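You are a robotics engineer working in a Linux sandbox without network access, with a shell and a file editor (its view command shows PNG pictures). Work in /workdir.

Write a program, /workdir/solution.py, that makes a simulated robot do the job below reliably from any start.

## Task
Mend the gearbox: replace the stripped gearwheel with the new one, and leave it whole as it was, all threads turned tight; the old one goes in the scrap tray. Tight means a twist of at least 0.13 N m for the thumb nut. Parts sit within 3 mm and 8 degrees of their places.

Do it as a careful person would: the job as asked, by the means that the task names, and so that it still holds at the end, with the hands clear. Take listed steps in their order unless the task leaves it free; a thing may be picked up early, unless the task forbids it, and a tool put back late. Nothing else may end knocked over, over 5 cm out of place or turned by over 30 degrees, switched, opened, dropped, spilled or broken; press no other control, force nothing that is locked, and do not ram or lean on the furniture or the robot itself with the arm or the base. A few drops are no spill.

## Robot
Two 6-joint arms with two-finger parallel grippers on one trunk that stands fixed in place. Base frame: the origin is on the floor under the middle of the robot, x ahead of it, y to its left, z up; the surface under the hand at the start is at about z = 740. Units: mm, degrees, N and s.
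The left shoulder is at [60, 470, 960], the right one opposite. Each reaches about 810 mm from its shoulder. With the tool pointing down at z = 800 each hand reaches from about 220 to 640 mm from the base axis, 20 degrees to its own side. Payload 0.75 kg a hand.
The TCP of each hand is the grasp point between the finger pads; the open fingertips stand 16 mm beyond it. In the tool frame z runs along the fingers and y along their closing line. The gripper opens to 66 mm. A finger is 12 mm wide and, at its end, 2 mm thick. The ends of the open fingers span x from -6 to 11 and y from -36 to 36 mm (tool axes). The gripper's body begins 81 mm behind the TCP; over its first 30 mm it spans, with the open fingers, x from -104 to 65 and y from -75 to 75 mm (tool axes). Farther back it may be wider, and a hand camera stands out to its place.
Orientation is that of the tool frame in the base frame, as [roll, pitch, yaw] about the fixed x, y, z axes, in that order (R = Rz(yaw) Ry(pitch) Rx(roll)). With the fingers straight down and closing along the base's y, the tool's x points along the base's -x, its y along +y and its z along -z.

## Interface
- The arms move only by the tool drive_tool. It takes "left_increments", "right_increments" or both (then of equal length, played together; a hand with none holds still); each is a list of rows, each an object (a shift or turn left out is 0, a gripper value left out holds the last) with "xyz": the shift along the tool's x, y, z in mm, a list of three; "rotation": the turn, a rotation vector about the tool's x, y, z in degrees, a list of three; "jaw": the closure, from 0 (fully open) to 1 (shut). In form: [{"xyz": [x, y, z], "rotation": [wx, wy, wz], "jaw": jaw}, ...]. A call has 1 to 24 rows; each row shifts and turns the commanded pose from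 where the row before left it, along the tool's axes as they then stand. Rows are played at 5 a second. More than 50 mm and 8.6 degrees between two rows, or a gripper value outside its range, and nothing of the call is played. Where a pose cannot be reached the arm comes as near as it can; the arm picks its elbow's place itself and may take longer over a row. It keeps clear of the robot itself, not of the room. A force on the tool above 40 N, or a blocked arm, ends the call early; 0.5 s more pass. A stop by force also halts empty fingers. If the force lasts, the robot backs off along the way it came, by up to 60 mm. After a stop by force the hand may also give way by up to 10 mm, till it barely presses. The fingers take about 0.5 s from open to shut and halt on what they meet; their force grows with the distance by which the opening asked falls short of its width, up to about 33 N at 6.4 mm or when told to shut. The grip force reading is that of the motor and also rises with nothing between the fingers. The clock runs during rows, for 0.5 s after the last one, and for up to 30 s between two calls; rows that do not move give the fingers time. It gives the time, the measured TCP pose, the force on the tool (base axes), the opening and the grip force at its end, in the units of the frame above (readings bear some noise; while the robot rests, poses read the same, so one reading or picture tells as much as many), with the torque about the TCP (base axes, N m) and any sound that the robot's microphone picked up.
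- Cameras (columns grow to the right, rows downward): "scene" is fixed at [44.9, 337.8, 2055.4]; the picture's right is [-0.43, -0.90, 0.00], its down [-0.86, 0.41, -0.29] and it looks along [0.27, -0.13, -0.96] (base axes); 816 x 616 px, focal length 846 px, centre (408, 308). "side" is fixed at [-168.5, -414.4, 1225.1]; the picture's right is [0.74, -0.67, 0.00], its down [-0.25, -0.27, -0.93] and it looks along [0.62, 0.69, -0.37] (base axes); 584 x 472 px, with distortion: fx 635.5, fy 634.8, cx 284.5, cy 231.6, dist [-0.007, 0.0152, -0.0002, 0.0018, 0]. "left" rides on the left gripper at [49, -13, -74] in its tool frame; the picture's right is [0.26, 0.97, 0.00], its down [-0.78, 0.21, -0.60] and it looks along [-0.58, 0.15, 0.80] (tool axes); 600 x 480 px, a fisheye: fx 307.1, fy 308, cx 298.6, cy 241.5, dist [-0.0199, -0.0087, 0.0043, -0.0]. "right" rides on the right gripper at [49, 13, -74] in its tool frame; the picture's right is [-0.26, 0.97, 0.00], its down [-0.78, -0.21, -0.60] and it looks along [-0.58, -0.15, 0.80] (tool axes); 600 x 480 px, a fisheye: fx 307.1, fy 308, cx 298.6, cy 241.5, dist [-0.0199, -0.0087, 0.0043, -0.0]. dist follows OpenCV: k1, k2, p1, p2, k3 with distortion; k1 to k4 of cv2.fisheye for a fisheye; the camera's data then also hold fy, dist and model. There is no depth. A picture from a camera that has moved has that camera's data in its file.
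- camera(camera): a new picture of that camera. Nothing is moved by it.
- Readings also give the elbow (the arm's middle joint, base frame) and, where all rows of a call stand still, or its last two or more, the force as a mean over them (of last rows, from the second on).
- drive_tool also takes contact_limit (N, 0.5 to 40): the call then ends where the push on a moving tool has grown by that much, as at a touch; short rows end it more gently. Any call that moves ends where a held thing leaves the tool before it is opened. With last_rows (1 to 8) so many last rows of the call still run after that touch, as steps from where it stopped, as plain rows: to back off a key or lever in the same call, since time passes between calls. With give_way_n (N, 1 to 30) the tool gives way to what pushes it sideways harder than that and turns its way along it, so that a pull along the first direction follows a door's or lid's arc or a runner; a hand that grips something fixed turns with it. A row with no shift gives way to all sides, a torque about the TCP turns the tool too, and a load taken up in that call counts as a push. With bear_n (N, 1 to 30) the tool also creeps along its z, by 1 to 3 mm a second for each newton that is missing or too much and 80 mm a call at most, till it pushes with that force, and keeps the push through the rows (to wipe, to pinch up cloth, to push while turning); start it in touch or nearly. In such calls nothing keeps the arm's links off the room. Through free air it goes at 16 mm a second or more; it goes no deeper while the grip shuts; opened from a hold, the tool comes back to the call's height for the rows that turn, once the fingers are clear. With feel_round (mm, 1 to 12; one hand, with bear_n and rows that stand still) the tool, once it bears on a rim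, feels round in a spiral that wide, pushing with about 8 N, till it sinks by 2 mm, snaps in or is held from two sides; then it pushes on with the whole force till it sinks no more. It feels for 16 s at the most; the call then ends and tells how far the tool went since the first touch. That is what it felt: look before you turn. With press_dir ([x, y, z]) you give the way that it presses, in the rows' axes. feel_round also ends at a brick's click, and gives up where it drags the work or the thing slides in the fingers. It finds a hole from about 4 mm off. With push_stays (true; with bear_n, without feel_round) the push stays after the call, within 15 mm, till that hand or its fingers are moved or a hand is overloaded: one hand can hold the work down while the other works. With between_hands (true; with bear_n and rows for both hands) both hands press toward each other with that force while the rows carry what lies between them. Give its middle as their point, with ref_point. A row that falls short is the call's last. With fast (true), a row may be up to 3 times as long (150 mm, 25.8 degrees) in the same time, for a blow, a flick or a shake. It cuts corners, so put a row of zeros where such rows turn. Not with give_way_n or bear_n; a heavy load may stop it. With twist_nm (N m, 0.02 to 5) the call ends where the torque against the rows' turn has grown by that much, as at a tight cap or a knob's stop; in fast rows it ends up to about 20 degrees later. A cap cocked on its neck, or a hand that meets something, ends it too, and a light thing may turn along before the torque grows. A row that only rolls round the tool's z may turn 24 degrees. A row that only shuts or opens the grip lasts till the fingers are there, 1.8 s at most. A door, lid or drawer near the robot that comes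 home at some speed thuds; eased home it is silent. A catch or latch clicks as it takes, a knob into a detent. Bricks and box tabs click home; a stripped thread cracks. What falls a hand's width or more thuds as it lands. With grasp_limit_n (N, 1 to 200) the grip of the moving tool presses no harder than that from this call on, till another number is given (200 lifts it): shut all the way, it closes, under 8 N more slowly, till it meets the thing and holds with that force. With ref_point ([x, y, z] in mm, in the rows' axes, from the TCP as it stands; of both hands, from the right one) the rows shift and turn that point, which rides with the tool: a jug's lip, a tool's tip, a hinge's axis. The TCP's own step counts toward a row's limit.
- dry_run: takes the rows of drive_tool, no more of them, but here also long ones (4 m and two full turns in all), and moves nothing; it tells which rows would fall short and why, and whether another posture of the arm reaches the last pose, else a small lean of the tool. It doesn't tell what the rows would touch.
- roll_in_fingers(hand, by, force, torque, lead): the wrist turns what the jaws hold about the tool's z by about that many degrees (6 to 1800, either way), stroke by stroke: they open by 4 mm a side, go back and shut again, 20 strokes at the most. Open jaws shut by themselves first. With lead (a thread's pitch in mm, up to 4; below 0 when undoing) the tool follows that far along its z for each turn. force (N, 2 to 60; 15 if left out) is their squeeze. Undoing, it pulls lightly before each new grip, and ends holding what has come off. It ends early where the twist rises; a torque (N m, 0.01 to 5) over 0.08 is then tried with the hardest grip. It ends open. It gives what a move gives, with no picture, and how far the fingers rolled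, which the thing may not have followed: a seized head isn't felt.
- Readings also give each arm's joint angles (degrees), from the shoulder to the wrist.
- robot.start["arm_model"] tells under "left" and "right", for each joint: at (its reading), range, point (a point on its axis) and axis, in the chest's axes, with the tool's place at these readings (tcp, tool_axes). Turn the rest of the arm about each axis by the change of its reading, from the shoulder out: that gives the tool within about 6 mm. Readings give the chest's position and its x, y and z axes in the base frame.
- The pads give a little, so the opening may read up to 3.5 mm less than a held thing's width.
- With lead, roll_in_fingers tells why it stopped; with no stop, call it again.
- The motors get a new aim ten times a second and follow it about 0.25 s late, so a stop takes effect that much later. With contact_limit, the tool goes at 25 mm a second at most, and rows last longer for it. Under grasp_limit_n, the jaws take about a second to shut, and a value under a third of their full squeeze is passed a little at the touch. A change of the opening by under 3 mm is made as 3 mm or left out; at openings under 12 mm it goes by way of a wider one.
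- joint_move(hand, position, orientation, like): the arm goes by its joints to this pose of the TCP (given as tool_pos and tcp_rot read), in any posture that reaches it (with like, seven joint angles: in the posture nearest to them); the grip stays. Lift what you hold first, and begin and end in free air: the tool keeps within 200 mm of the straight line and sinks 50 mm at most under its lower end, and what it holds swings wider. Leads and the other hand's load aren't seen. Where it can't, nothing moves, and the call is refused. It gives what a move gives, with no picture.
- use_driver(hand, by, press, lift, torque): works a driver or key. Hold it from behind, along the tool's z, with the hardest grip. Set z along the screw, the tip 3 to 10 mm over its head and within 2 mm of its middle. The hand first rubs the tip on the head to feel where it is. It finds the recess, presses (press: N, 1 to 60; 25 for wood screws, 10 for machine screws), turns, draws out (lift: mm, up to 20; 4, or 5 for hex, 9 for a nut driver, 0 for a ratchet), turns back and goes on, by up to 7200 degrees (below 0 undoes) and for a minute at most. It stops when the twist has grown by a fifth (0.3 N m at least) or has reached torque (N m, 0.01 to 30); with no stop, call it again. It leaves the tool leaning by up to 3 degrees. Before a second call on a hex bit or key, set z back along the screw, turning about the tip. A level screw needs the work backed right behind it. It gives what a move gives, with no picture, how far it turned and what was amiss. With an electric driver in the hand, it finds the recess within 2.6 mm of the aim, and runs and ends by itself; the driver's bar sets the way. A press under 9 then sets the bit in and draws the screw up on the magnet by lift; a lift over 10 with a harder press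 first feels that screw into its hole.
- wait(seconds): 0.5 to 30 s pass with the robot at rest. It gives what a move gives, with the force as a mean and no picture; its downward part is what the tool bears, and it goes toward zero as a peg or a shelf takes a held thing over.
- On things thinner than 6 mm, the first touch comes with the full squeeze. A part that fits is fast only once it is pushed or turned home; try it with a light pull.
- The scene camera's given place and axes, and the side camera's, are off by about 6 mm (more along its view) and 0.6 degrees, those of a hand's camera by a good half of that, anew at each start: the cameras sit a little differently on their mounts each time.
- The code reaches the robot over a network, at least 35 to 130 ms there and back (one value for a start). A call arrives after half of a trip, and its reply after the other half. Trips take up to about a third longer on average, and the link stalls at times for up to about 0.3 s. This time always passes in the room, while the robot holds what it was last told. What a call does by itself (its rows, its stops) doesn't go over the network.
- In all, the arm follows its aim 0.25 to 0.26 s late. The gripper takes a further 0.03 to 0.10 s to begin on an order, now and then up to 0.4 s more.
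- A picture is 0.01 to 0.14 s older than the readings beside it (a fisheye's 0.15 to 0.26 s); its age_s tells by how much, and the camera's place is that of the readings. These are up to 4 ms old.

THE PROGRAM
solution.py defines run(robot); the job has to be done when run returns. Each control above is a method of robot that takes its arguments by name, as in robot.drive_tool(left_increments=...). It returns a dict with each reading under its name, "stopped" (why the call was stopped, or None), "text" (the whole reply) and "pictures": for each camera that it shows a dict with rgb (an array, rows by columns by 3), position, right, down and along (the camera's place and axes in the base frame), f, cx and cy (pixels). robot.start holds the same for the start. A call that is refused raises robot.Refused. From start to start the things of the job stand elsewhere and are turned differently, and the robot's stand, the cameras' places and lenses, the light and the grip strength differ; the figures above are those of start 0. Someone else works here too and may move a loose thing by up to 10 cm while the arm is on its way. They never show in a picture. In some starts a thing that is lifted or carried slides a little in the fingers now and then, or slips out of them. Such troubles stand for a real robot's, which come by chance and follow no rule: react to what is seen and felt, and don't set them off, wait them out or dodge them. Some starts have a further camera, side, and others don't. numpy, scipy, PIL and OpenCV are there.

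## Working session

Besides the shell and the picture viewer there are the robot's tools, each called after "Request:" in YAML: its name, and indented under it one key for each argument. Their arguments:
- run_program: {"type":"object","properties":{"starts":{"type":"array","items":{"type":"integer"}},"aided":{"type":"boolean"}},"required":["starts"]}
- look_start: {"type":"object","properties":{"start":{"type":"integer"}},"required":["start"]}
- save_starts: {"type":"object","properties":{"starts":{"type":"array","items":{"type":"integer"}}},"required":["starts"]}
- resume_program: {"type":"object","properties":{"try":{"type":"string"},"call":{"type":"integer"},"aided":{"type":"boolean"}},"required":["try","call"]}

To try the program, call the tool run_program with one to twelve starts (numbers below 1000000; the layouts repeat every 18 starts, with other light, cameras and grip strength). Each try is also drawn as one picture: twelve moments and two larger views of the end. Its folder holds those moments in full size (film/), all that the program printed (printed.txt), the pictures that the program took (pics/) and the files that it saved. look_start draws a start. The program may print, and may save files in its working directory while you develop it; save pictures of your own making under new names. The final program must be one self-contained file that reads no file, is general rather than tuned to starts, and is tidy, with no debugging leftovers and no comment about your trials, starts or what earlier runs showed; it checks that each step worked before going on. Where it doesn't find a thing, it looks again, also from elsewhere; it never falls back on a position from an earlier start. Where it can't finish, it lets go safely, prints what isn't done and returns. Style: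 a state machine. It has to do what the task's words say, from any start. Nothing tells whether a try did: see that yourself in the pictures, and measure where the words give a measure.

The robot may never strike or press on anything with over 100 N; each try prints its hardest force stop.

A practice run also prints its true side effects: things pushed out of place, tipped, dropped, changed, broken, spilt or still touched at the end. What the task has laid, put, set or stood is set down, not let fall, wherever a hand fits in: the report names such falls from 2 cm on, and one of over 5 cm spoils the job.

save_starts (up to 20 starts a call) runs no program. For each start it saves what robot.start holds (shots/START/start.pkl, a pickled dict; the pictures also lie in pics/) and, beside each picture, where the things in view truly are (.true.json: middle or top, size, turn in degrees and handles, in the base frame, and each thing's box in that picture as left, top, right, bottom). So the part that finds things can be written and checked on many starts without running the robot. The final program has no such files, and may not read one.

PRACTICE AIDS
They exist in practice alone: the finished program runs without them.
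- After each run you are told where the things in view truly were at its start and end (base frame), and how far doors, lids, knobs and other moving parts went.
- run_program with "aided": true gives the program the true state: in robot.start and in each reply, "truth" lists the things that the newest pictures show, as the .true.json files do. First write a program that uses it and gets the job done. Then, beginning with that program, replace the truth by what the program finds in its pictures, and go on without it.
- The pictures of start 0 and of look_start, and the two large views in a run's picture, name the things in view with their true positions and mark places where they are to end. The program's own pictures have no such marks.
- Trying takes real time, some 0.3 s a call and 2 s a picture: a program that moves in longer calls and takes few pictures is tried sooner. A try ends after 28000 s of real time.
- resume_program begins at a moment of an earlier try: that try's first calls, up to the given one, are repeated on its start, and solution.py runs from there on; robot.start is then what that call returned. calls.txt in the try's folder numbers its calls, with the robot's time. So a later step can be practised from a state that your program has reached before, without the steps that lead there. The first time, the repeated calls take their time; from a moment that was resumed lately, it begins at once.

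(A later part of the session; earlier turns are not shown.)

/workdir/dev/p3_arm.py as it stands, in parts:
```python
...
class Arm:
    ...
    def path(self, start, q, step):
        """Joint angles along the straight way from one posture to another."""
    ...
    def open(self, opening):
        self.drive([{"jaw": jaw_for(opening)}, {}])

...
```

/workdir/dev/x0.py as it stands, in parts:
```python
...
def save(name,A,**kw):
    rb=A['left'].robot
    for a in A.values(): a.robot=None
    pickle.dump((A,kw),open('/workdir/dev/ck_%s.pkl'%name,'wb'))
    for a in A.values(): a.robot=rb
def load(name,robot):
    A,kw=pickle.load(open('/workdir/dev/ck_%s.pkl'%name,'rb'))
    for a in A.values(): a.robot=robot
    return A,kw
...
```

Request:
run_program:
  starts: [103,104,105,106,107,108,109,110,111,112,113,114]

```text
start 103: the program ran to its end; ended at 1019 s after 622 calls; force stops 0; side effects: none; picture: runs/052_start103/film.png
truly, at the start (base frame, mm): gearbox bed middle [386.0, -8.0, 799.0], turned -121.0 degrees; idler gear middle [395.0, 7.0, 809.0], turned -121.0 degrees; gearwheel middle [422.0, 205.0, 757.0], turned 141.0 degrees; bearing bar middle [386.0, -8.0, 831.0], turned -121.0 degrees; thumb nut middle [418.0, 46.0, 843.0], turned -121.0 degrees; thumb nut middle [354.0, -61.0, 843.0], turned -121.0 degrees; stripped gearwheel middle [377.0, -22.0, 817.0], turned -121.0 degrees; scrap top [395.0, -168.0, 753.0], turned 6.0 degrees; scrap tray middle [395.0, -168.0, 760.0], turned 6.0 degrees; gearbox work board middle [421.0, -19.0, 744.0], turned -91.0 degrees; gearbox leaflet middle [684.0, 8.0, 873.0], turned -83.0 degrees
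truly, at the end (base frame, mm): gearbox bed middle [385.0, 0.0, 799.0], turned -121.0 degrees; idler gear middle [394.0, 14.0, 809.0], turned -121.0 degrees; gearwheel middle [377.0, -15.0, 817.0], turned 50.0 degrees; bearing bar middle [385.0, 0.0, 831.0], turned -121.0 degrees; thumb nut middle [417.0, 53.0, 843.0], turned 118.0 degrees; thumb nut middle [353.0, -53.0, 843.0], turned 97.0 degrees; stripped gearwheel middle [395.0, -165.0, 761.0], turned -139.0 degrees; scrap top [395.0, -168.0, 753.0], turned 6.0 degrees; blue club t-shirt middle [464.0, -465.0, 775.0], its own corners (two of the hem, then the upper outer ends) [[488.0, -525.0, 741.0], [441.0, -474.0, 741.0], [475.0, -359.0, 741.0], [503.0, -440.0, 741.0]], the middle of its top edge [486.0, -449.0, 817.0], 17% lying open; scrap tray middle [395.0, -168.0, 760.0], turned 6.0 degrees; tape measure middle [650.0, 554.0, 773.0], turned -115.0 degrees
While screwing the thumb nuts tight: the left thumb nut is not where it was.
The gearbox is mended, its nuts tightened to 0.21 and 0.22 N m; the stripped gearwheel is in the scrap tray.

start 104: the program ran to its end; ended at 863 s after 533 calls; force stops 0; side effects: none; picture: runs/052_start104/film.png
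truly, at the start (base frame, mm): gearbox bed middle [368.0, 118.0, 799.0], turned -82.0 degrees; idler gear middle [366.0, 135.0, 809.0], turned -82.0 degrees; gearwheel middle [478.0, 288.0, 757.0], turned 34.0 degrees; bearing bar middle [368.0, 118.0, 831.0], turned -82.0 degrees; thumb nut middle [360.0, 180.0, 843.0], turned -82.0 degrees; thumb nut middle [376.0, 57.0, 843.0], turned -82.0 degrees; stripped gearwheel middle [370.0, 102.0, 817.0], turned -82.0 degrees; scrap top [500.0, -20.0, 753.0], turned -113.0 degrees; gearbox work board middle [416.0, 57.0, 744.0], turned -88.0 degrees; scrap tray middle [500.0, -20.0, 760.0], turned -113.0 degrees
truly, at the end (base frame, mm): gearbox bed middle [361.0, 125.0, 799.0], turned -86.0 degrees; idler gear middle [359.0, 142.0, 809.0], turned -86.0 degrees; gearwheel middle [362.0, 108.0, 817.0], turned 121.0 degrees; bearing bar middle [361.0, 125.0, 831.0], turned -86.0 degrees; thumb nut middle [356.0, 187.0, 843.0], turned 169.0 degrees; thumb nut middle [365.0, 63.0, 843.0], turned 150.0 degrees; stripped gearwheel middle [491.0, -10.0, 761.0], turned -53.0 degrees; scrap top [500.0, -20.0, 753.0], turned -113.0 degrees; blue club t-shirt middle [564.0, -465.0, 775.0], its own corners (two of the hem, then the upper outer ends) [[588.0, -525.0, 741.0], [541.0, -474.0, 741.0], [575.0, -359.0, 741.0], [603.0, -440.0, 741.0]], the middle of its top edge [586.0, -449.0, 817.0], 17% lying open
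The gearbox is mended, its nuts tightened to 0.27 and 0.22 N m; the stripped gearwheel is in the scrap tray.

start 105: the program ran to its end; ended at 944 s after 578 calls; force stops 0; side effects: none; picture: runs/052_start105/film.png
truly, at the start (base frame, mm): gearbox bed middle [348.0, 40.0, 799.0], turned -87.0 degrees; idler gear middle [347.0, 57.0, 809.0], turned -87.0 degrees; gearwheel middle [456.0, 52.0, 757.0], turned -11.0 degrees; bearing bar middle [348.0, 40.0, 831.0], turned -87.0 degrees; thumb nut middle [345.0, 102.0, 843.0], turned -87.0 degrees; thumb nut middle [351.0, -22.0, 843.0], turned -87.0 degrees; stripped gearwheel middle [349.0, 23.0, 817.0], turned -87.0 degrees; scrap top [373.0, -165.0, 753.0], turned -99.0 degrees; scrap tray middle [373.0, -165.0, 760.0], turned -99.0 degrees; gearbox work board middle [360.0, 7.0, 744.0], turned -99.0 degrees; gearbox leaflet middle [666.0, 25.0, 873.0], turned -99.0 degrees
truly, at the end (base frame, mm): gearbox bed middle [345.0, 42.0, 799.0], turned -87.0 degrees; idler gear middle [344.0, 59.0, 809.0], turned -87.0 degrees; gearwheel middle [346.0, 25.0, 817.0], turned 9.0 degrees; bearing bar middle [345.0, 42.0, 831.0], turned -87.0 degrees; thumb nut middle [342.0, 104.0, 843.0], turned 179.0 degrees; thumb nut middle [348.0, -20.0, 843.0], turned 151.0 degrees; stripped gearwheel middle [376.0, -166.0, 761.0], turned -107.0 degrees; scrap top [374.0, -166.0, 753.0], turned -99.0 degrees; blue club t-shirt middle [464.0, -465.0, 775.0], its own corners (two of the hem, then the upper outer ends) [[488.0, -525.0, 741.0], [441.0, -474.0, 741.0], [475.0, -359.0, 741.0], [503.0, -440.0, 741.0]], the middle of its top edge [486.0, -449.0, 817.0], 17% lying open; scrap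 tray middle [374.0, -166.0, 760.0], turned -99.0 degrees; tape measure middle [650.0, 554.0, 773.0], turned -115.0 degrees
The gearbox is mended, its nuts tightened to 0.25 and 0.23 N m; the stripped gearwheel is in the scrap tray.

start 106: the program ran to its end; ended at 865 s after 518 calls; force stops 0; side effects: none; picture: runs/052_start106/film.png
truly, at the start (base frame, mm): gearbox bed middle [355.0, 87.0, 799.0], turned -70.0 degrees; idler gear middle [349.0, 103.0, 809.0], turned -70.0 degrees; gearwheel middle [410.0, 245.0, 757.0], turned 40.0 degrees; bearing bar middle [355.0, 87.0, 831.0], turned -70.0 degrees; thumb nut middle [334.0, 146.0, 843.0], turned -70.0 degrees; thumb nut middle [376.0, 29.0, 843.0], turned -70.0 degrees; stripped gearwheel middle [361.0, 71.0, 817.0], turned -70.0 degrees; scrap top [349.0, -108.0, 753.0], turned -14.0 degrees; scrap tray middle [349.0, -108.0, 760.0], turned -14.0 degrees; gearbox work board middle [325.0, 53.0, 744.0], turned -87.0 degrees; gearbox leaflet middle [662.0, 47.0, 873.0], turned -85.0 degrees; blue club t-shirt middle [464.0, -415.0, 775.0], its own corners (two of the hem, then the upper outer ends) [[488.0, -475.0, 741.0], [441.0, -424.0, 741.0], [475.0, -309.0, 741.0], [503.0, -390.0, 741.0]], the middle of its top edge [486.0, -399.0, 817.0], 17% lying open
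truly, at the end (base frame, mm): gearbox bed middle [350.0, 97.0, 799.0], turned -75.0 degrees; idler gear middle [346.0, 113.0, 809.0], turned -76.0 degrees; gearwheel middle [354.0, 81.0, 817.0], turned 152.0 degrees; bearing bar middle [350.0, 97.0, 831.0], turned -75.0 degrees; thumb nut middle [334.0, 157.0, 843.0], turned -79.0 degrees; thumb nut middle [365.0, 37.0, 843.0], turned 156.0 degrees; stripped gearwheel middle [339.0, -95.0, 761.0], turned -50.0 degrees; scrap top [349.0, -108.0, 753.0], turned -14.0 degrees; blue club t-shirt middle [464.0, -415.0, 775.0], its own corners (two of the hem, then the upper outer ends) [[488.0, -475.0, 741.0], [441.0, -424.0, 741.0], [475.0, -309.0, 741.0], [503.0, -390.0, 741.0]], the middle of its top edge [486.0, -399.0, 817.0], 17% lying open; scrap tray middle [349.0, -108.0, 760.0], turned -14.0 degrees; tape measure middle [650.0, 604.0, 773.0], turned -115.0 degrees
The gearbox is mended, its nuts tightened to 0.23 and 0.23 N m; the stripped gearwheel is in the scrap tray.

start 107: the program ran to its end; ended at 812 s after 497 calls; force stops 0; side effects: none; picture: runs/052_start107/film.png
truly, at the start (base frame, mm): gearbox bed middle [326.0, 200.0, 799.0], turned -86.0 degrees; idler gear middle [325.0, 217.0, 809.0], turned -86.0 degrees; gearwheel middle [436.0, 254.0, 757.0], turned -82.0 degrees; bearing bar middle [326.0, 200.0, 831.0], turned -86.0 degrees; thumb nut middle [322.0, 262.0, 843.0], turned -86.0 degrees; thumb nut middle [330.0, 138.0, 843.0], turned -86.0 degrees; stripped gearwheel middle [327.0, 183.0, 817.0], turned -86.0 degrees; scrap top [457.0, -46.0, 753.0], turned -12.0 degrees; gearbox work board middle [395.0, 67.0, 744.0], turned -88.0 degrees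; scrap tray middle [457.0, -46.0, 760.0], turned -12.0 degrees; gearbox leaflet middle [684.0, 144.0, 873.0], turned -101.0 degrees
truly, at the end (base frame, mm): gearbox bed middle [322.0, 201.0, 799.0], turned -89.0 degrees; idler gear middle [321.0, 217.0, 809.0], turned -89.0 degrees; gearwheel middle [322.0, 183.0, 817.0], turned -86.0 degrees; bearing bar middle [322.0, 201.0, 831.0], turned -89.0 degrees; thumb nut middle [320.0, 263.0, 843.0], turned 179.0 degrees; thumb nut middle [323.0, 139.0, 843.0], turned -178.0 degrees; stripped gearwheel middle [447.0, -34.0, 761.0], turned -70.0 degrees; scrap top [458.0, -46.0, 753.0], turned -12.0 degrees; blue club t-shirt middle [464.0, -465.0, 775.0], its own corners (two of the hem, then the upper outer ends) [[488.0, -525.0, 741.0], [441.0, -474.0, 741.0], [475.0, -359.0, 741.0], [503.0, -440.0, 741.0]], the middle of its top edge [486.0, -449.0, 817.0], 17% lying open; tape measure middle [650.0, 554.0, 773.0], turned -115.0 degrees
The gearbox is mended, its nuts tightened to 0.25 and 0.22 N m; the stripped gearwheel is in the scrap tray.

start 108: the program ran to its end; ended at 940 s after 574 calls; force stops 0; side effects: none; picture: runs/052_start108/film.png
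truly, at the start (base frame, mm): gearbox bed middle [357.0, 122.0, 799.0], turned -65.0 degrees; idler gear middle [350.0, 137.0, 809.0], turned -65.0 degrees; gearwheel middle [414.0, 327.0, 757.0], turned 135.0 degrees; bearing bar middle [357.0, 122.0, 831.0], turned -65.0 degrees; thumb nut middle [330.0, 178.0, 843.0], turned -65.0 degrees; thumb nut middle [383.0, 66.0, 843.0], turned -65.0 degrees; stripped gearwheel middle [364.0, 106.0, 817.0], turned -65.0 degrees; scrap top [445.0, -42.0, 753.0], turned 149.0 degrees; scrap tray middle [445.0, -42.0, 760.0], turned 149.0 degrees; gearbox work board middle [388.0, 107.0, 744.0], turned -81.0 degrees
truly, at the end (base frame, mm): gearbox bed middle [348.0, 123.0, 799.0], turned -69.0 degrees; idler gear middle [343.0, 139.0, 809.0], turned -69.0 degrees; gearwheel middle [355.0, 108.0, 817.0], turned 163.0 degrees; bearing bar middle [348.0, 123.0, 831.0], turned -69.0 degrees; thumb nut middle [326.0, 181.0, 843.0], turned -132.0 degrees; thumb nut middle [370.0, 65.0, 843.0], turned -77.0 degrees; stripped gearwheel middle [435.0, -26.0, 761.0], turned -69.0 degrees; scrap top [445.0, -41.0, 753.0], turned 149.0 degrees; blue club t-shirt middle [514.0, -415.0, 775.0], its own corners (two of the hem, then the upper outer ends) [[539.0, -474.0, 741.0], [491.0, -424.0, 741.0], [525.0, -309.0, 741.0], [553.0, -390.0, 741.0]], the middle of its top edge [536.0, -399.0, 817.0], 17% lying open; gearbox work board middle [388.0, 108.0, 744.0], turned -81.0 degrees
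The gearbox is mended, its nuts tightened to 0.21 and 0.27 N m; the stripped gearwheel is in the scrap tray.

start 109: the program ran to its end; ended at 1056 s after 667 calls; force stops 0; side effects: none; picture: runs/052_start109/film.png
truly, at the start (base frame, mm): gearbox bed middle [343.0, 23.0, 799.0], turned -62.0 degrees; idler gear middle [335.0, 38.0, 809.0], turned -62.0 degrees; gearwheel middle [495.0, 170.0, 753.0], turned -170.0 degrees; bearing bar middle [343.0, 23.0, 831.0], turned -62.0 degrees; thumb nut middle [314.0, 78.0, 843.0], turned -62.0 degrees; thumb nut middle [372.0, -32.0, 843.0], turned -62.0 degrees; stripped gearwheel middle [351.0, 8.0, 817.0], turned -62.0 degrees; scrap top [419.0, -137.0, 753.0], turned -113.0 degrees; scrap tray middle [419.0, -137.0, 760.0], turned -113.0 degrees; gearbox work board middle [389.0, 4.0, 744.0], turned -78.0 degrees
truly, at the end (base frame, mm): gearbox bed middle [342.0, 27.0, 799.0], turned -62.0 degrees; idler gear middle [334.0, 41.0, 809.0], turned -62.0 degrees; gearwheel middle [350.0, 12.0, 817.0], turned -56.0 degrees; bearing bar middle [342.0, 27.0, 831.0], turned -62.0 degrees; thumb nut middle [313.0, 81.0, 843.0], turned -170.0 degrees; thumb nut middle [372.0, -28.0, 843.0], turned -58.0 degrees; stripped gearwheel middle [418.0, -138.0, 761.0], turned -126.0 degrees; scrap top [419.0, -137.0, 753.0], turned -113.0 degrees; blue club t-shirt middle [514.0, -465.0, 775.0], its own corners (two of the hem, then the upper outer ends) [[538.0, -525.0, 741.0], [491.0, -474.0, 741.0], [525.0, -359.0, 741.0], [553.0, -440.0, 741.0]], the middle of its top edge [536.0, -449.0, 817.0], 17% lying open; scrap tray middle [419.0, -137.0, 760.0], turned -113.0 degrees
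While screwing the thumb nuts tight: the left thumb nut is not where it was.
The gearbox is mended, its nuts tightened to 0.27 and 0.25 N m; the stripped gearwheel is in the scrap tray.

start 110: the program ran to its end; ended at 956 s after 598 calls; force stops 0; side effects: none; picture: runs/052_start110/film.png
truly, at the start (base frame, mm): gearbox bed middle [351.0, 24.0, 799.0], turned -75.0 degrees; idler gear middle [346.0, 41.0, 809.0], turned -75.0 degrees; gearwheel middle [490.0, 141.0, 757.0], turned -158.0 degrees; bearing bar middle [351.0, 24.0, 831.0], turned -75.0 degrees; thumb nut middle [334.0, 84.0, 843.0], turned -75.0 degrees; thumb nut middle [367.0, -35.0, 843.0], turned -75.0 degrees; stripped gearwheel middle [355.0, 8.0, 817.0], turned -75.0 degrees; scrap top [417.0, -156.0, 753.0], turned -91.0 degrees; scrap tray middle [417.0, -156.0, 760.0], turned -91.0 degrees; gearbox work board middle [381.0, 13.0, 744.0], turned -91.0 degrees; gearbox leaflet middle [665.0, 92.0, 873.0], turned -95.0 degrees
truly, at the end (base frame, mm): gearbox bed middle [351.0, 27.0, 799.0], turned -75.0 degrees; idler gear middle [347.0, 43.0, 809.0], turned -75.0 degrees; gearwheel middle [356.0, 10.0, 817.0], turned -131.0 degrees; bearing bar middle [352.0, 27.0, 831.0], turned -75.0 degrees; thumb nut middle [335.0, 87.0, 843.0], turned 178.0 degrees; thumb nut middle [367.0, -33.0, 843.0], turned -131.0 degrees; stripped gearwheel middle [419.0, -154.0, 761.0], turned -97.0 degrees; scrap top [417.0, -156.0, 753.0], turned -91.0 degrees; blue club t-shirt middle [464.0, -465.0, 775.0], its own corners (two of the hem, then the upper outer ends) [[488.0, -525.0, 741.0], [441.0, -474.0, 741.0], [475.0, -359.0, 741.0], [503.0, -440.0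, 741.0]], the middle of its top edge [486.0, -449.0, 817.0], 17% lying open; scrap tray middle [417.0, -156.0, 760.0], turned -91.0 degrees; tape measure middle [650.0, 554.0, 773.0], turned -115.0 degrees
The gearbox is mended, its nuts tightened to 0.27 and 0.24 N m; the stripped gearwheel is in the scrap tray.

start 111: the program ran to its end; ended at 945 s after 612 calls; force stops 0; side effects: none; picture: runs/052_start111/film.png
truly, at the start (base frame, mm): gearbox bed middle [337.0, 58.0, 799.0], turned -82.0 degrees; idler gear middle [335.0, 75.0, 809.0], turned -82.0 degrees; gearwheel middle [460.0, 145.0, 757.0], turned 149.0 degrees; bearing bar middle [337.0, 58.0, 831.0], turned -82.0 degrees; thumb nut middle [329.0, 120.0, 843.0], turned -82.0 degrees; thumb nut middle [346.0, -3.0, 843.0], turned -82.0 degrees; stripped gearwheel middle [340.0, 42.0, 817.0], turned -82.0 degrees; scrap top [417.0, -159.0, 753.0], turned 156.0 degrees; scrap tray middle [417.0, -159.0, 760.0], turned 156.0 degrees; gearbox work board middle [391.0, -10.0, 744.0], turned -82.0 degrees; gearbox leaflet middle [702.0, 39.0, 873.0], turned -95.0 degrees
truly, at the end (base frame, mm): gearbox bed middle [334.0, 61.0, 799.0], turned -82.0 degrees; idler gear middle [331.0, 78.0, 809.0], turned -82.0 degrees; gearwheel middle [336.0, 44.0, 817.0], turned 160.0 degrees; bearing bar middle [334.0, 61.0, 831.0], turned -82.0 degrees; thumb nut middle [325.0, 122.0, 843.0], turned -171.0 degrees; thumb nut middle [342.0, -1.0, 843.0], turned -139.0 degrees; stripped gearwheel middle [417.0, -158.0, 761.0], turned -117.0 degrees; scrap top [417.0, -158.0, 753.0], turned 156.0 degrees; blue club t-shirt middle [464.0, -465.0, 775.0], its own corners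 (two of the hem, then the upper outer ends) [[488.0, -525.0, 741.0], [441.0, -474.0, 741.0], [475.0, -359.0, 741.0], [503.0, -440.0, 741.0]], the middle of its top edge [486.0, -449.0, 817.0], 17% lying open; scrap tray middle [417.0, -158.0, 760.0], turned 156.0 degrees; tape measure middle [650.0, 554.0, 773.0], turned -115.0 degrees
The gearbox is mended, its nuts tightened to 0.22 and 0.22 N m; the stripped gearwheel is in the scrap tray.

start 112: the program ran to its end; ended at 1121 s after 690 calls; force stops 0; side effects: none; picture: runs/052_start112/film.png
truly, at the start (base frame, mm): gearbox bed middle [390.0, 69.0, 799.0], turned -71.0 degrees; idler gear middle [385.0, 85.0, 809.0], turned -71.0 degrees; gearwheel middle [512.0, 254.0, 757.0], turned -129.0 degrees; bearing bar middle [390.0, 69.0, 831.0], turned -71.0 degrees; thumb nut middle [371.0, 128.0, 843.0], turned -71.0 degrees; thumb nut middle [410.0, 10.0, 843.0], turned -71.0 degrees; stripped gearwheel middle [396.0, 53.0, 817.0], turned -71.0 degrees; scrap top [479.0, -106.0, 753.0], turned -83.0 degrees; scrap tray middle [479.0, -106.0, 760.0], turned -83.0 degrees; gearbox work board middle [419.0, 56.0, 744.0], turned -83.0 degrees
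truly, at the end (base frame, mm): gearbox bed middle [387.0, 73.0, 799.0], turned -72.0 degrees; idler gear middle [382.0, 89.0, 809.0], turned -72.0 degrees; gearwheel middle [392.0, 57.0, 817.0], turned -109.0 degrees; bearing bar middle [387.0, 72.0, 831.0], turned -72.0 degrees; thumb nut middle [367.0, 131.0, 843.0], turned 43.0 degrees; thumb nut middle [407.0, 14.0, 843.0], turned -112.0 degrees; stripped gearwheel middle [477.0, -105.0, 761.0], turned -122.0 degrees; scrap top [479.0, -106.0, 753.0], turned -83.0 degrees; blue club t-shirt middle [564.0, -465.0, 775.0], its own corners (two of the hem, then the upper outer ends) [[588.0, -525.0, 741.0], [541.0, -474.0, 741.0], [575.0, -359.0, 741.0], [603.0, -440.0, 741.0]], the middle of its top edge [586.0, -449.0, 817.0], 17% lying open
The gearbox is mended, its nuts tightened to 0.24 and 0.21 N m; the stripped gearwheel is in the scrap tray.

start 113: the program ran to its end; ended at 1145 s after 685 calls; force stops 0; side effects: none; picture: runs/052_start113/film.png
truly, at the start (base frame, mm): gearbox bed middle [422.0, 57.0, 799.0], turned -128.0 degrees; idler gear middle [433.0, 71.0, 809.0], turned -128.0 degrees; gearwheel middle [489.0, 255.0, 757.0], turned -156.0 degrees; bearing bar middle [422.0, 57.0, 831.0], turned -128.0 degrees; thumb nut middle [460.0, 107.0, 843.0], turned -128.0 degrees; thumb nut middle [385.0, 8.0, 843.0], turned -128.0 degrees; stripped gearwheel middle [412.0, 44.0, 817.0], turned -128.0 degrees; scrap top [472.0, -118.0, 753.0], turned -108.0 degrees; scrap tray middle [472.0, -118.0, 760.0], turned -108.0 degrees; gearbox work board middle [402.0, 26.0, 744.0], turned -90.0 degrees; gearbox leaflet middle [653.0, 168.0, 873.0], turned -90.0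 degrees
truly, at the end (base frame, mm): gearbox bed middle [420.0, 58.0, 799.0], turned -127.0 degrees; idler gear middle [430.0, 72.0, 809.0], turned -128.0 degrees; gearwheel middle [409.0, 45.0, 817.0], turned -102.0 degrees; bearing bar middle [419.0, 58.0, 831.0], turned -128.0 degrees; thumb nut middle [457.0, 108.0, 843.0], turned 52.0 degrees; thumb nut middle [382.0, 9.0, 843.0], turned 137.0 degrees; stripped gearwheel middle [470.0, -118.0, 761.0], turned 167.0 degrees; scrap top [472.0, -119.0, 753.0], turned -108.0 degrees; blue club t-shirt middle [464.0, -465.0, 775.0], its own corners (two of the hem, then the upper outer ends) [[488.0, -525.0, 741.0], [441.0, -474.0, 741.0], [475.0, -359.0, 741.0], [503.0, -440.0, 741.0]], the middle of its top edge [486.0, -449.0, 817.0], 17% lying open; tape measure middle [650.0, 554.0, 773.0], turned -115.0 degrees
The gearbox is mended, its nuts tightened to 0.21 and 0.23 N m; the stripped gearwheel is in the scrap tray.

start 114: the program ran to its end; ended at 1046 s after 649 calls; force stops 0; side effects: none; picture: runs/052_start114/film.png
truly, at the start (base frame, mm): gearbox bed middle [466.0, 35.0, 799.0], turned -96.0 degrees; idler gear middle [467.0, 52.0, 809.0], turned -96.0 degrees; gearwheel middle [356.0, 112.0, 757.0], turned -20.0 degrees; bearing bar middle [466.0, 35.0, 831.0], turned -96.0 degrees; thumb nut middle [472.0, 97.0, 843.0], turned -96.0 degrees; thumb nut middle [459.0, -26.0, 843.0], turned -96.0 degrees; stripped gearwheel middle [464.0, 18.0, 817.0], turned -96.0 degrees; scrap top [442.0, -119.0, 753.0], turned -114.0 degrees; scrap tray middle [442.0, -119.0, 760.0], turned -114.0 degrees; gearbox work board middle [426.0, 32.0, 744.0], turned -98.0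 degrees
truly, at the end (base frame, mm): gearbox bed middle [461.0, 41.0, 799.0], turned -96.0 degrees; idler gear middle [463.0, 58.0, 809.0], turned -96.0 degrees; gearwheel middle [459.0, 25.0, 817.0], turned -43.0 degrees; bearing bar middle [462.0, 42.0, 831.0], turned -96.0 degrees; thumb nut middle [468.0, 103.0, 843.0], turned -173.0 degrees; thumb nut middle [454.0, -20.0, 843.0], turned -110.0 degrees; stripped gearwheel middle [444.0, -123.0, 761.0], turned -134.0 degrees; scrap top [444.0, -120.0, 753.0], turned -114.0 degrees; blue club t-shirt middle [564.0, -465.0, 775.0], its own corners (two of the hem, then the upper outer ends) [[588.0, -525.0, 741.0], [541.0, -474.0, 741.0], [575.0, -359.0, 741.0], [603.0, -440.0, 741.0]], the middle of its top edge [586.0, -449.0, 817.0], 17% lying open; scrap tray middle [444.0, -120.0, 760.0], turned -114.0 degrees
The gearbox is mended, its nuts tightened to 0.21 and 0.22 N m; the stripped gearwheel is in the scrap tray.
```

View /workdir/runs/052_start109/film.png

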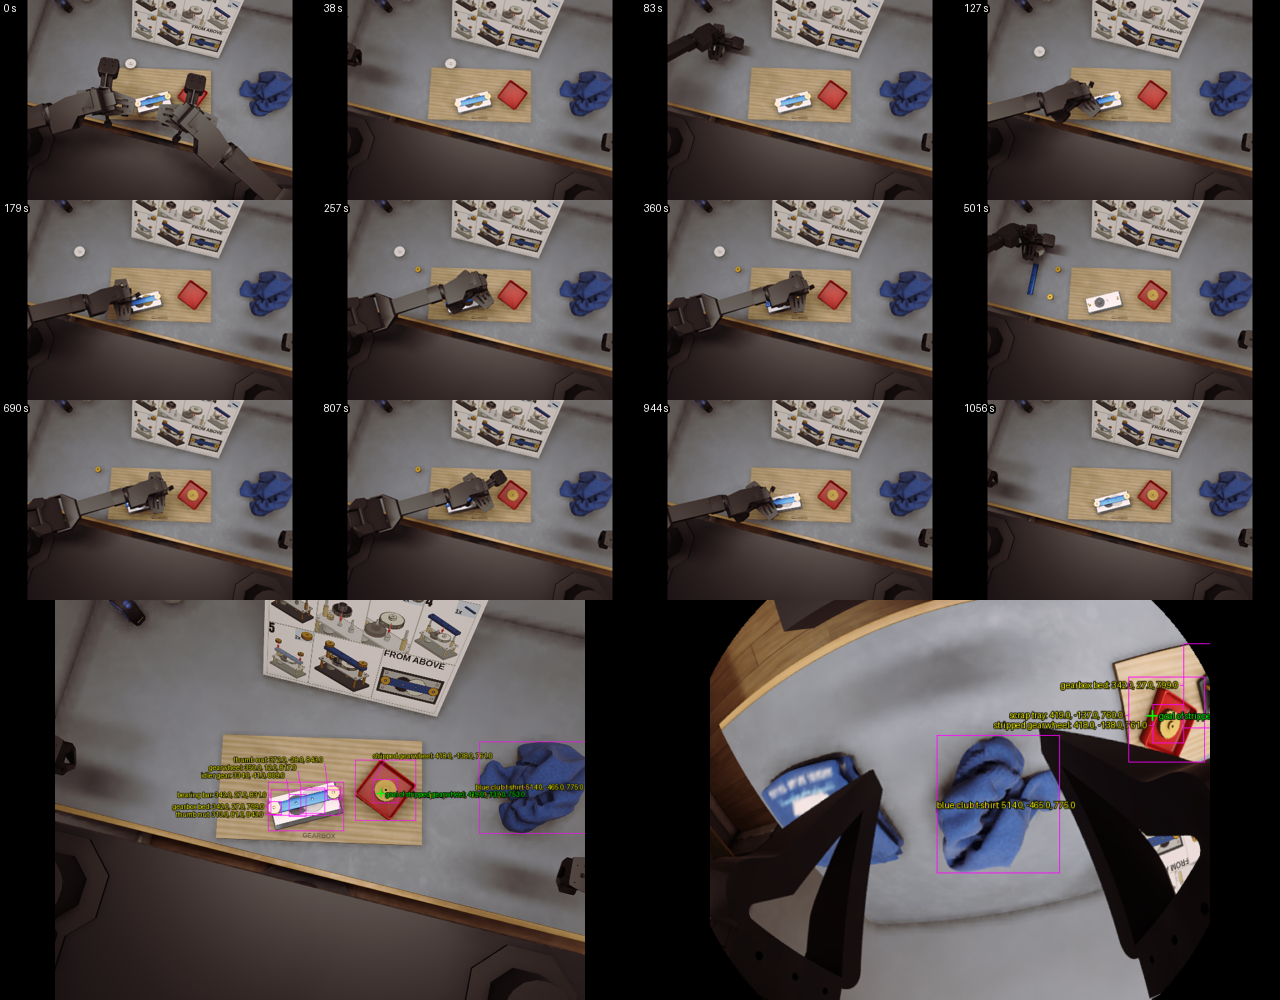

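```bash
cd /workdir; ls runs/052_start109 runs/052_start109/pics | head -30; ls runs/052_start109/pics | wc -l; cat runs/052_start109/printed.txt; head -5 runs/052_start109/calls.txt; cat dev/mont.py; df -h /workdir | tail -1
```

```text
runs/052_start109:
calls.txt
film
film.png
pics
printed.txt
solution.py

runs/052_start109/pics:
000_left.json
000_left.png
000_right.json
000_right.png
000_scene.json
000_scene.png
000_side.json
000_side.png
006_left.json
006_left.png
009_left.json
009_left.png
015_right.json
015_right.png
018_right.json
018_right.png
019_scene.json
019_scene.png
022_left.json
022_left.png
024_left.json
272
While screwing the thumb nuts tight: the left thumb nut is not where it was.
The gearbox is mended, its nuts tightened to 0.27 and 0.25 N m; the stripped gearwheel is in the scrap tray.
1 0.9 s joint_move
2 4.8 s drive_tool
3 5.9 s drive_tool
4 6.9 s drive_tool
5 7.0 s camera
import sys,glob,os
from PIL import Image,ImageDraw
d=glob.glob('/workdir/runs/%s*'%sys.argv[1])[0];a,b=int(sys.argv[2]),int(sys.argv[3]);w=int(sys.argv[4]) if len(sys.argv)>4 else 300
fs=[f for f in sorted(glob.glob(d+'/pics/*.png')) if a<=int(os.path.basename(f)[:3])<=b]
n=1500//w;h=w*4//5;W=Image.new('RGB',(n*w,h*((len(fs)+n-1)//n)))
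for i,f in enumerate(fs):
    im=Image.open(f).resize((w,h));ImageDraw.Draw(im).text((3,3),os.path.basename(f)[:-4],fill=(255,255,0));W.paste(im,(i%n*w,i//n*h))
W.save('/tmp/a.png');print(len(fs))
/dev/vda        252G   25G   58G  30% /
```

```bash
cd /workdir; cat > dev/t40.py <<'E'
import sys,glob,os,json
for r in sys.argv[1:]:
    out=[]
    for f in sorted(glob.glob('/workdir/runs/%s/pics/*_left.json'%r)):
        j=json.load(open(f));p=j['position']
        n=int(os.path.basename(f)[:3])
        if n>400 and p[1]>250: out.append('%d:(%.0f,%.0f,%.0f)'%(n,*p))
    print(r,' '.join(out))
E
python dev/t40.py 052_start103 052_start109
```

```text
052_start103 495:(246,325,979) 497:(247,324,889) 505:(242,326,975) 508:(321,296,890) 510:(321,298,853) 514:(322,296,844) 516:(321,297,860)
052_start109 564:(382,325,978) 567:(415,362,883) 569:(415,361,851) 577:(380,323,982) 581:(477,305,882) 583:(478,304,851) 587:(479,302,840) 589:(479,303,859)
```

```bash
cd /workdir; python - <<'E'
from PIL import Image,ImageDraw
import glob
L=[('052_start103',[495,497,505,508,510]),('052_start109',[564,567,569,577,581])]
W=Image.new('RGB',(1500,480))
for r,(d,ns) in enumerate(L):
    for i,n in enumerate(ns):
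        im=Image.open(f'runs/{d}/pics/{n:03d}_left.png').resize((300,240));ImageDraw.Draw(im).text((3,3),f'{d[4:]} {n}',fill=(255,255,0));W.paste(im,(300*i,240*r))
W.save('/tmp/a.png')
E
```

```text
(no output)
```

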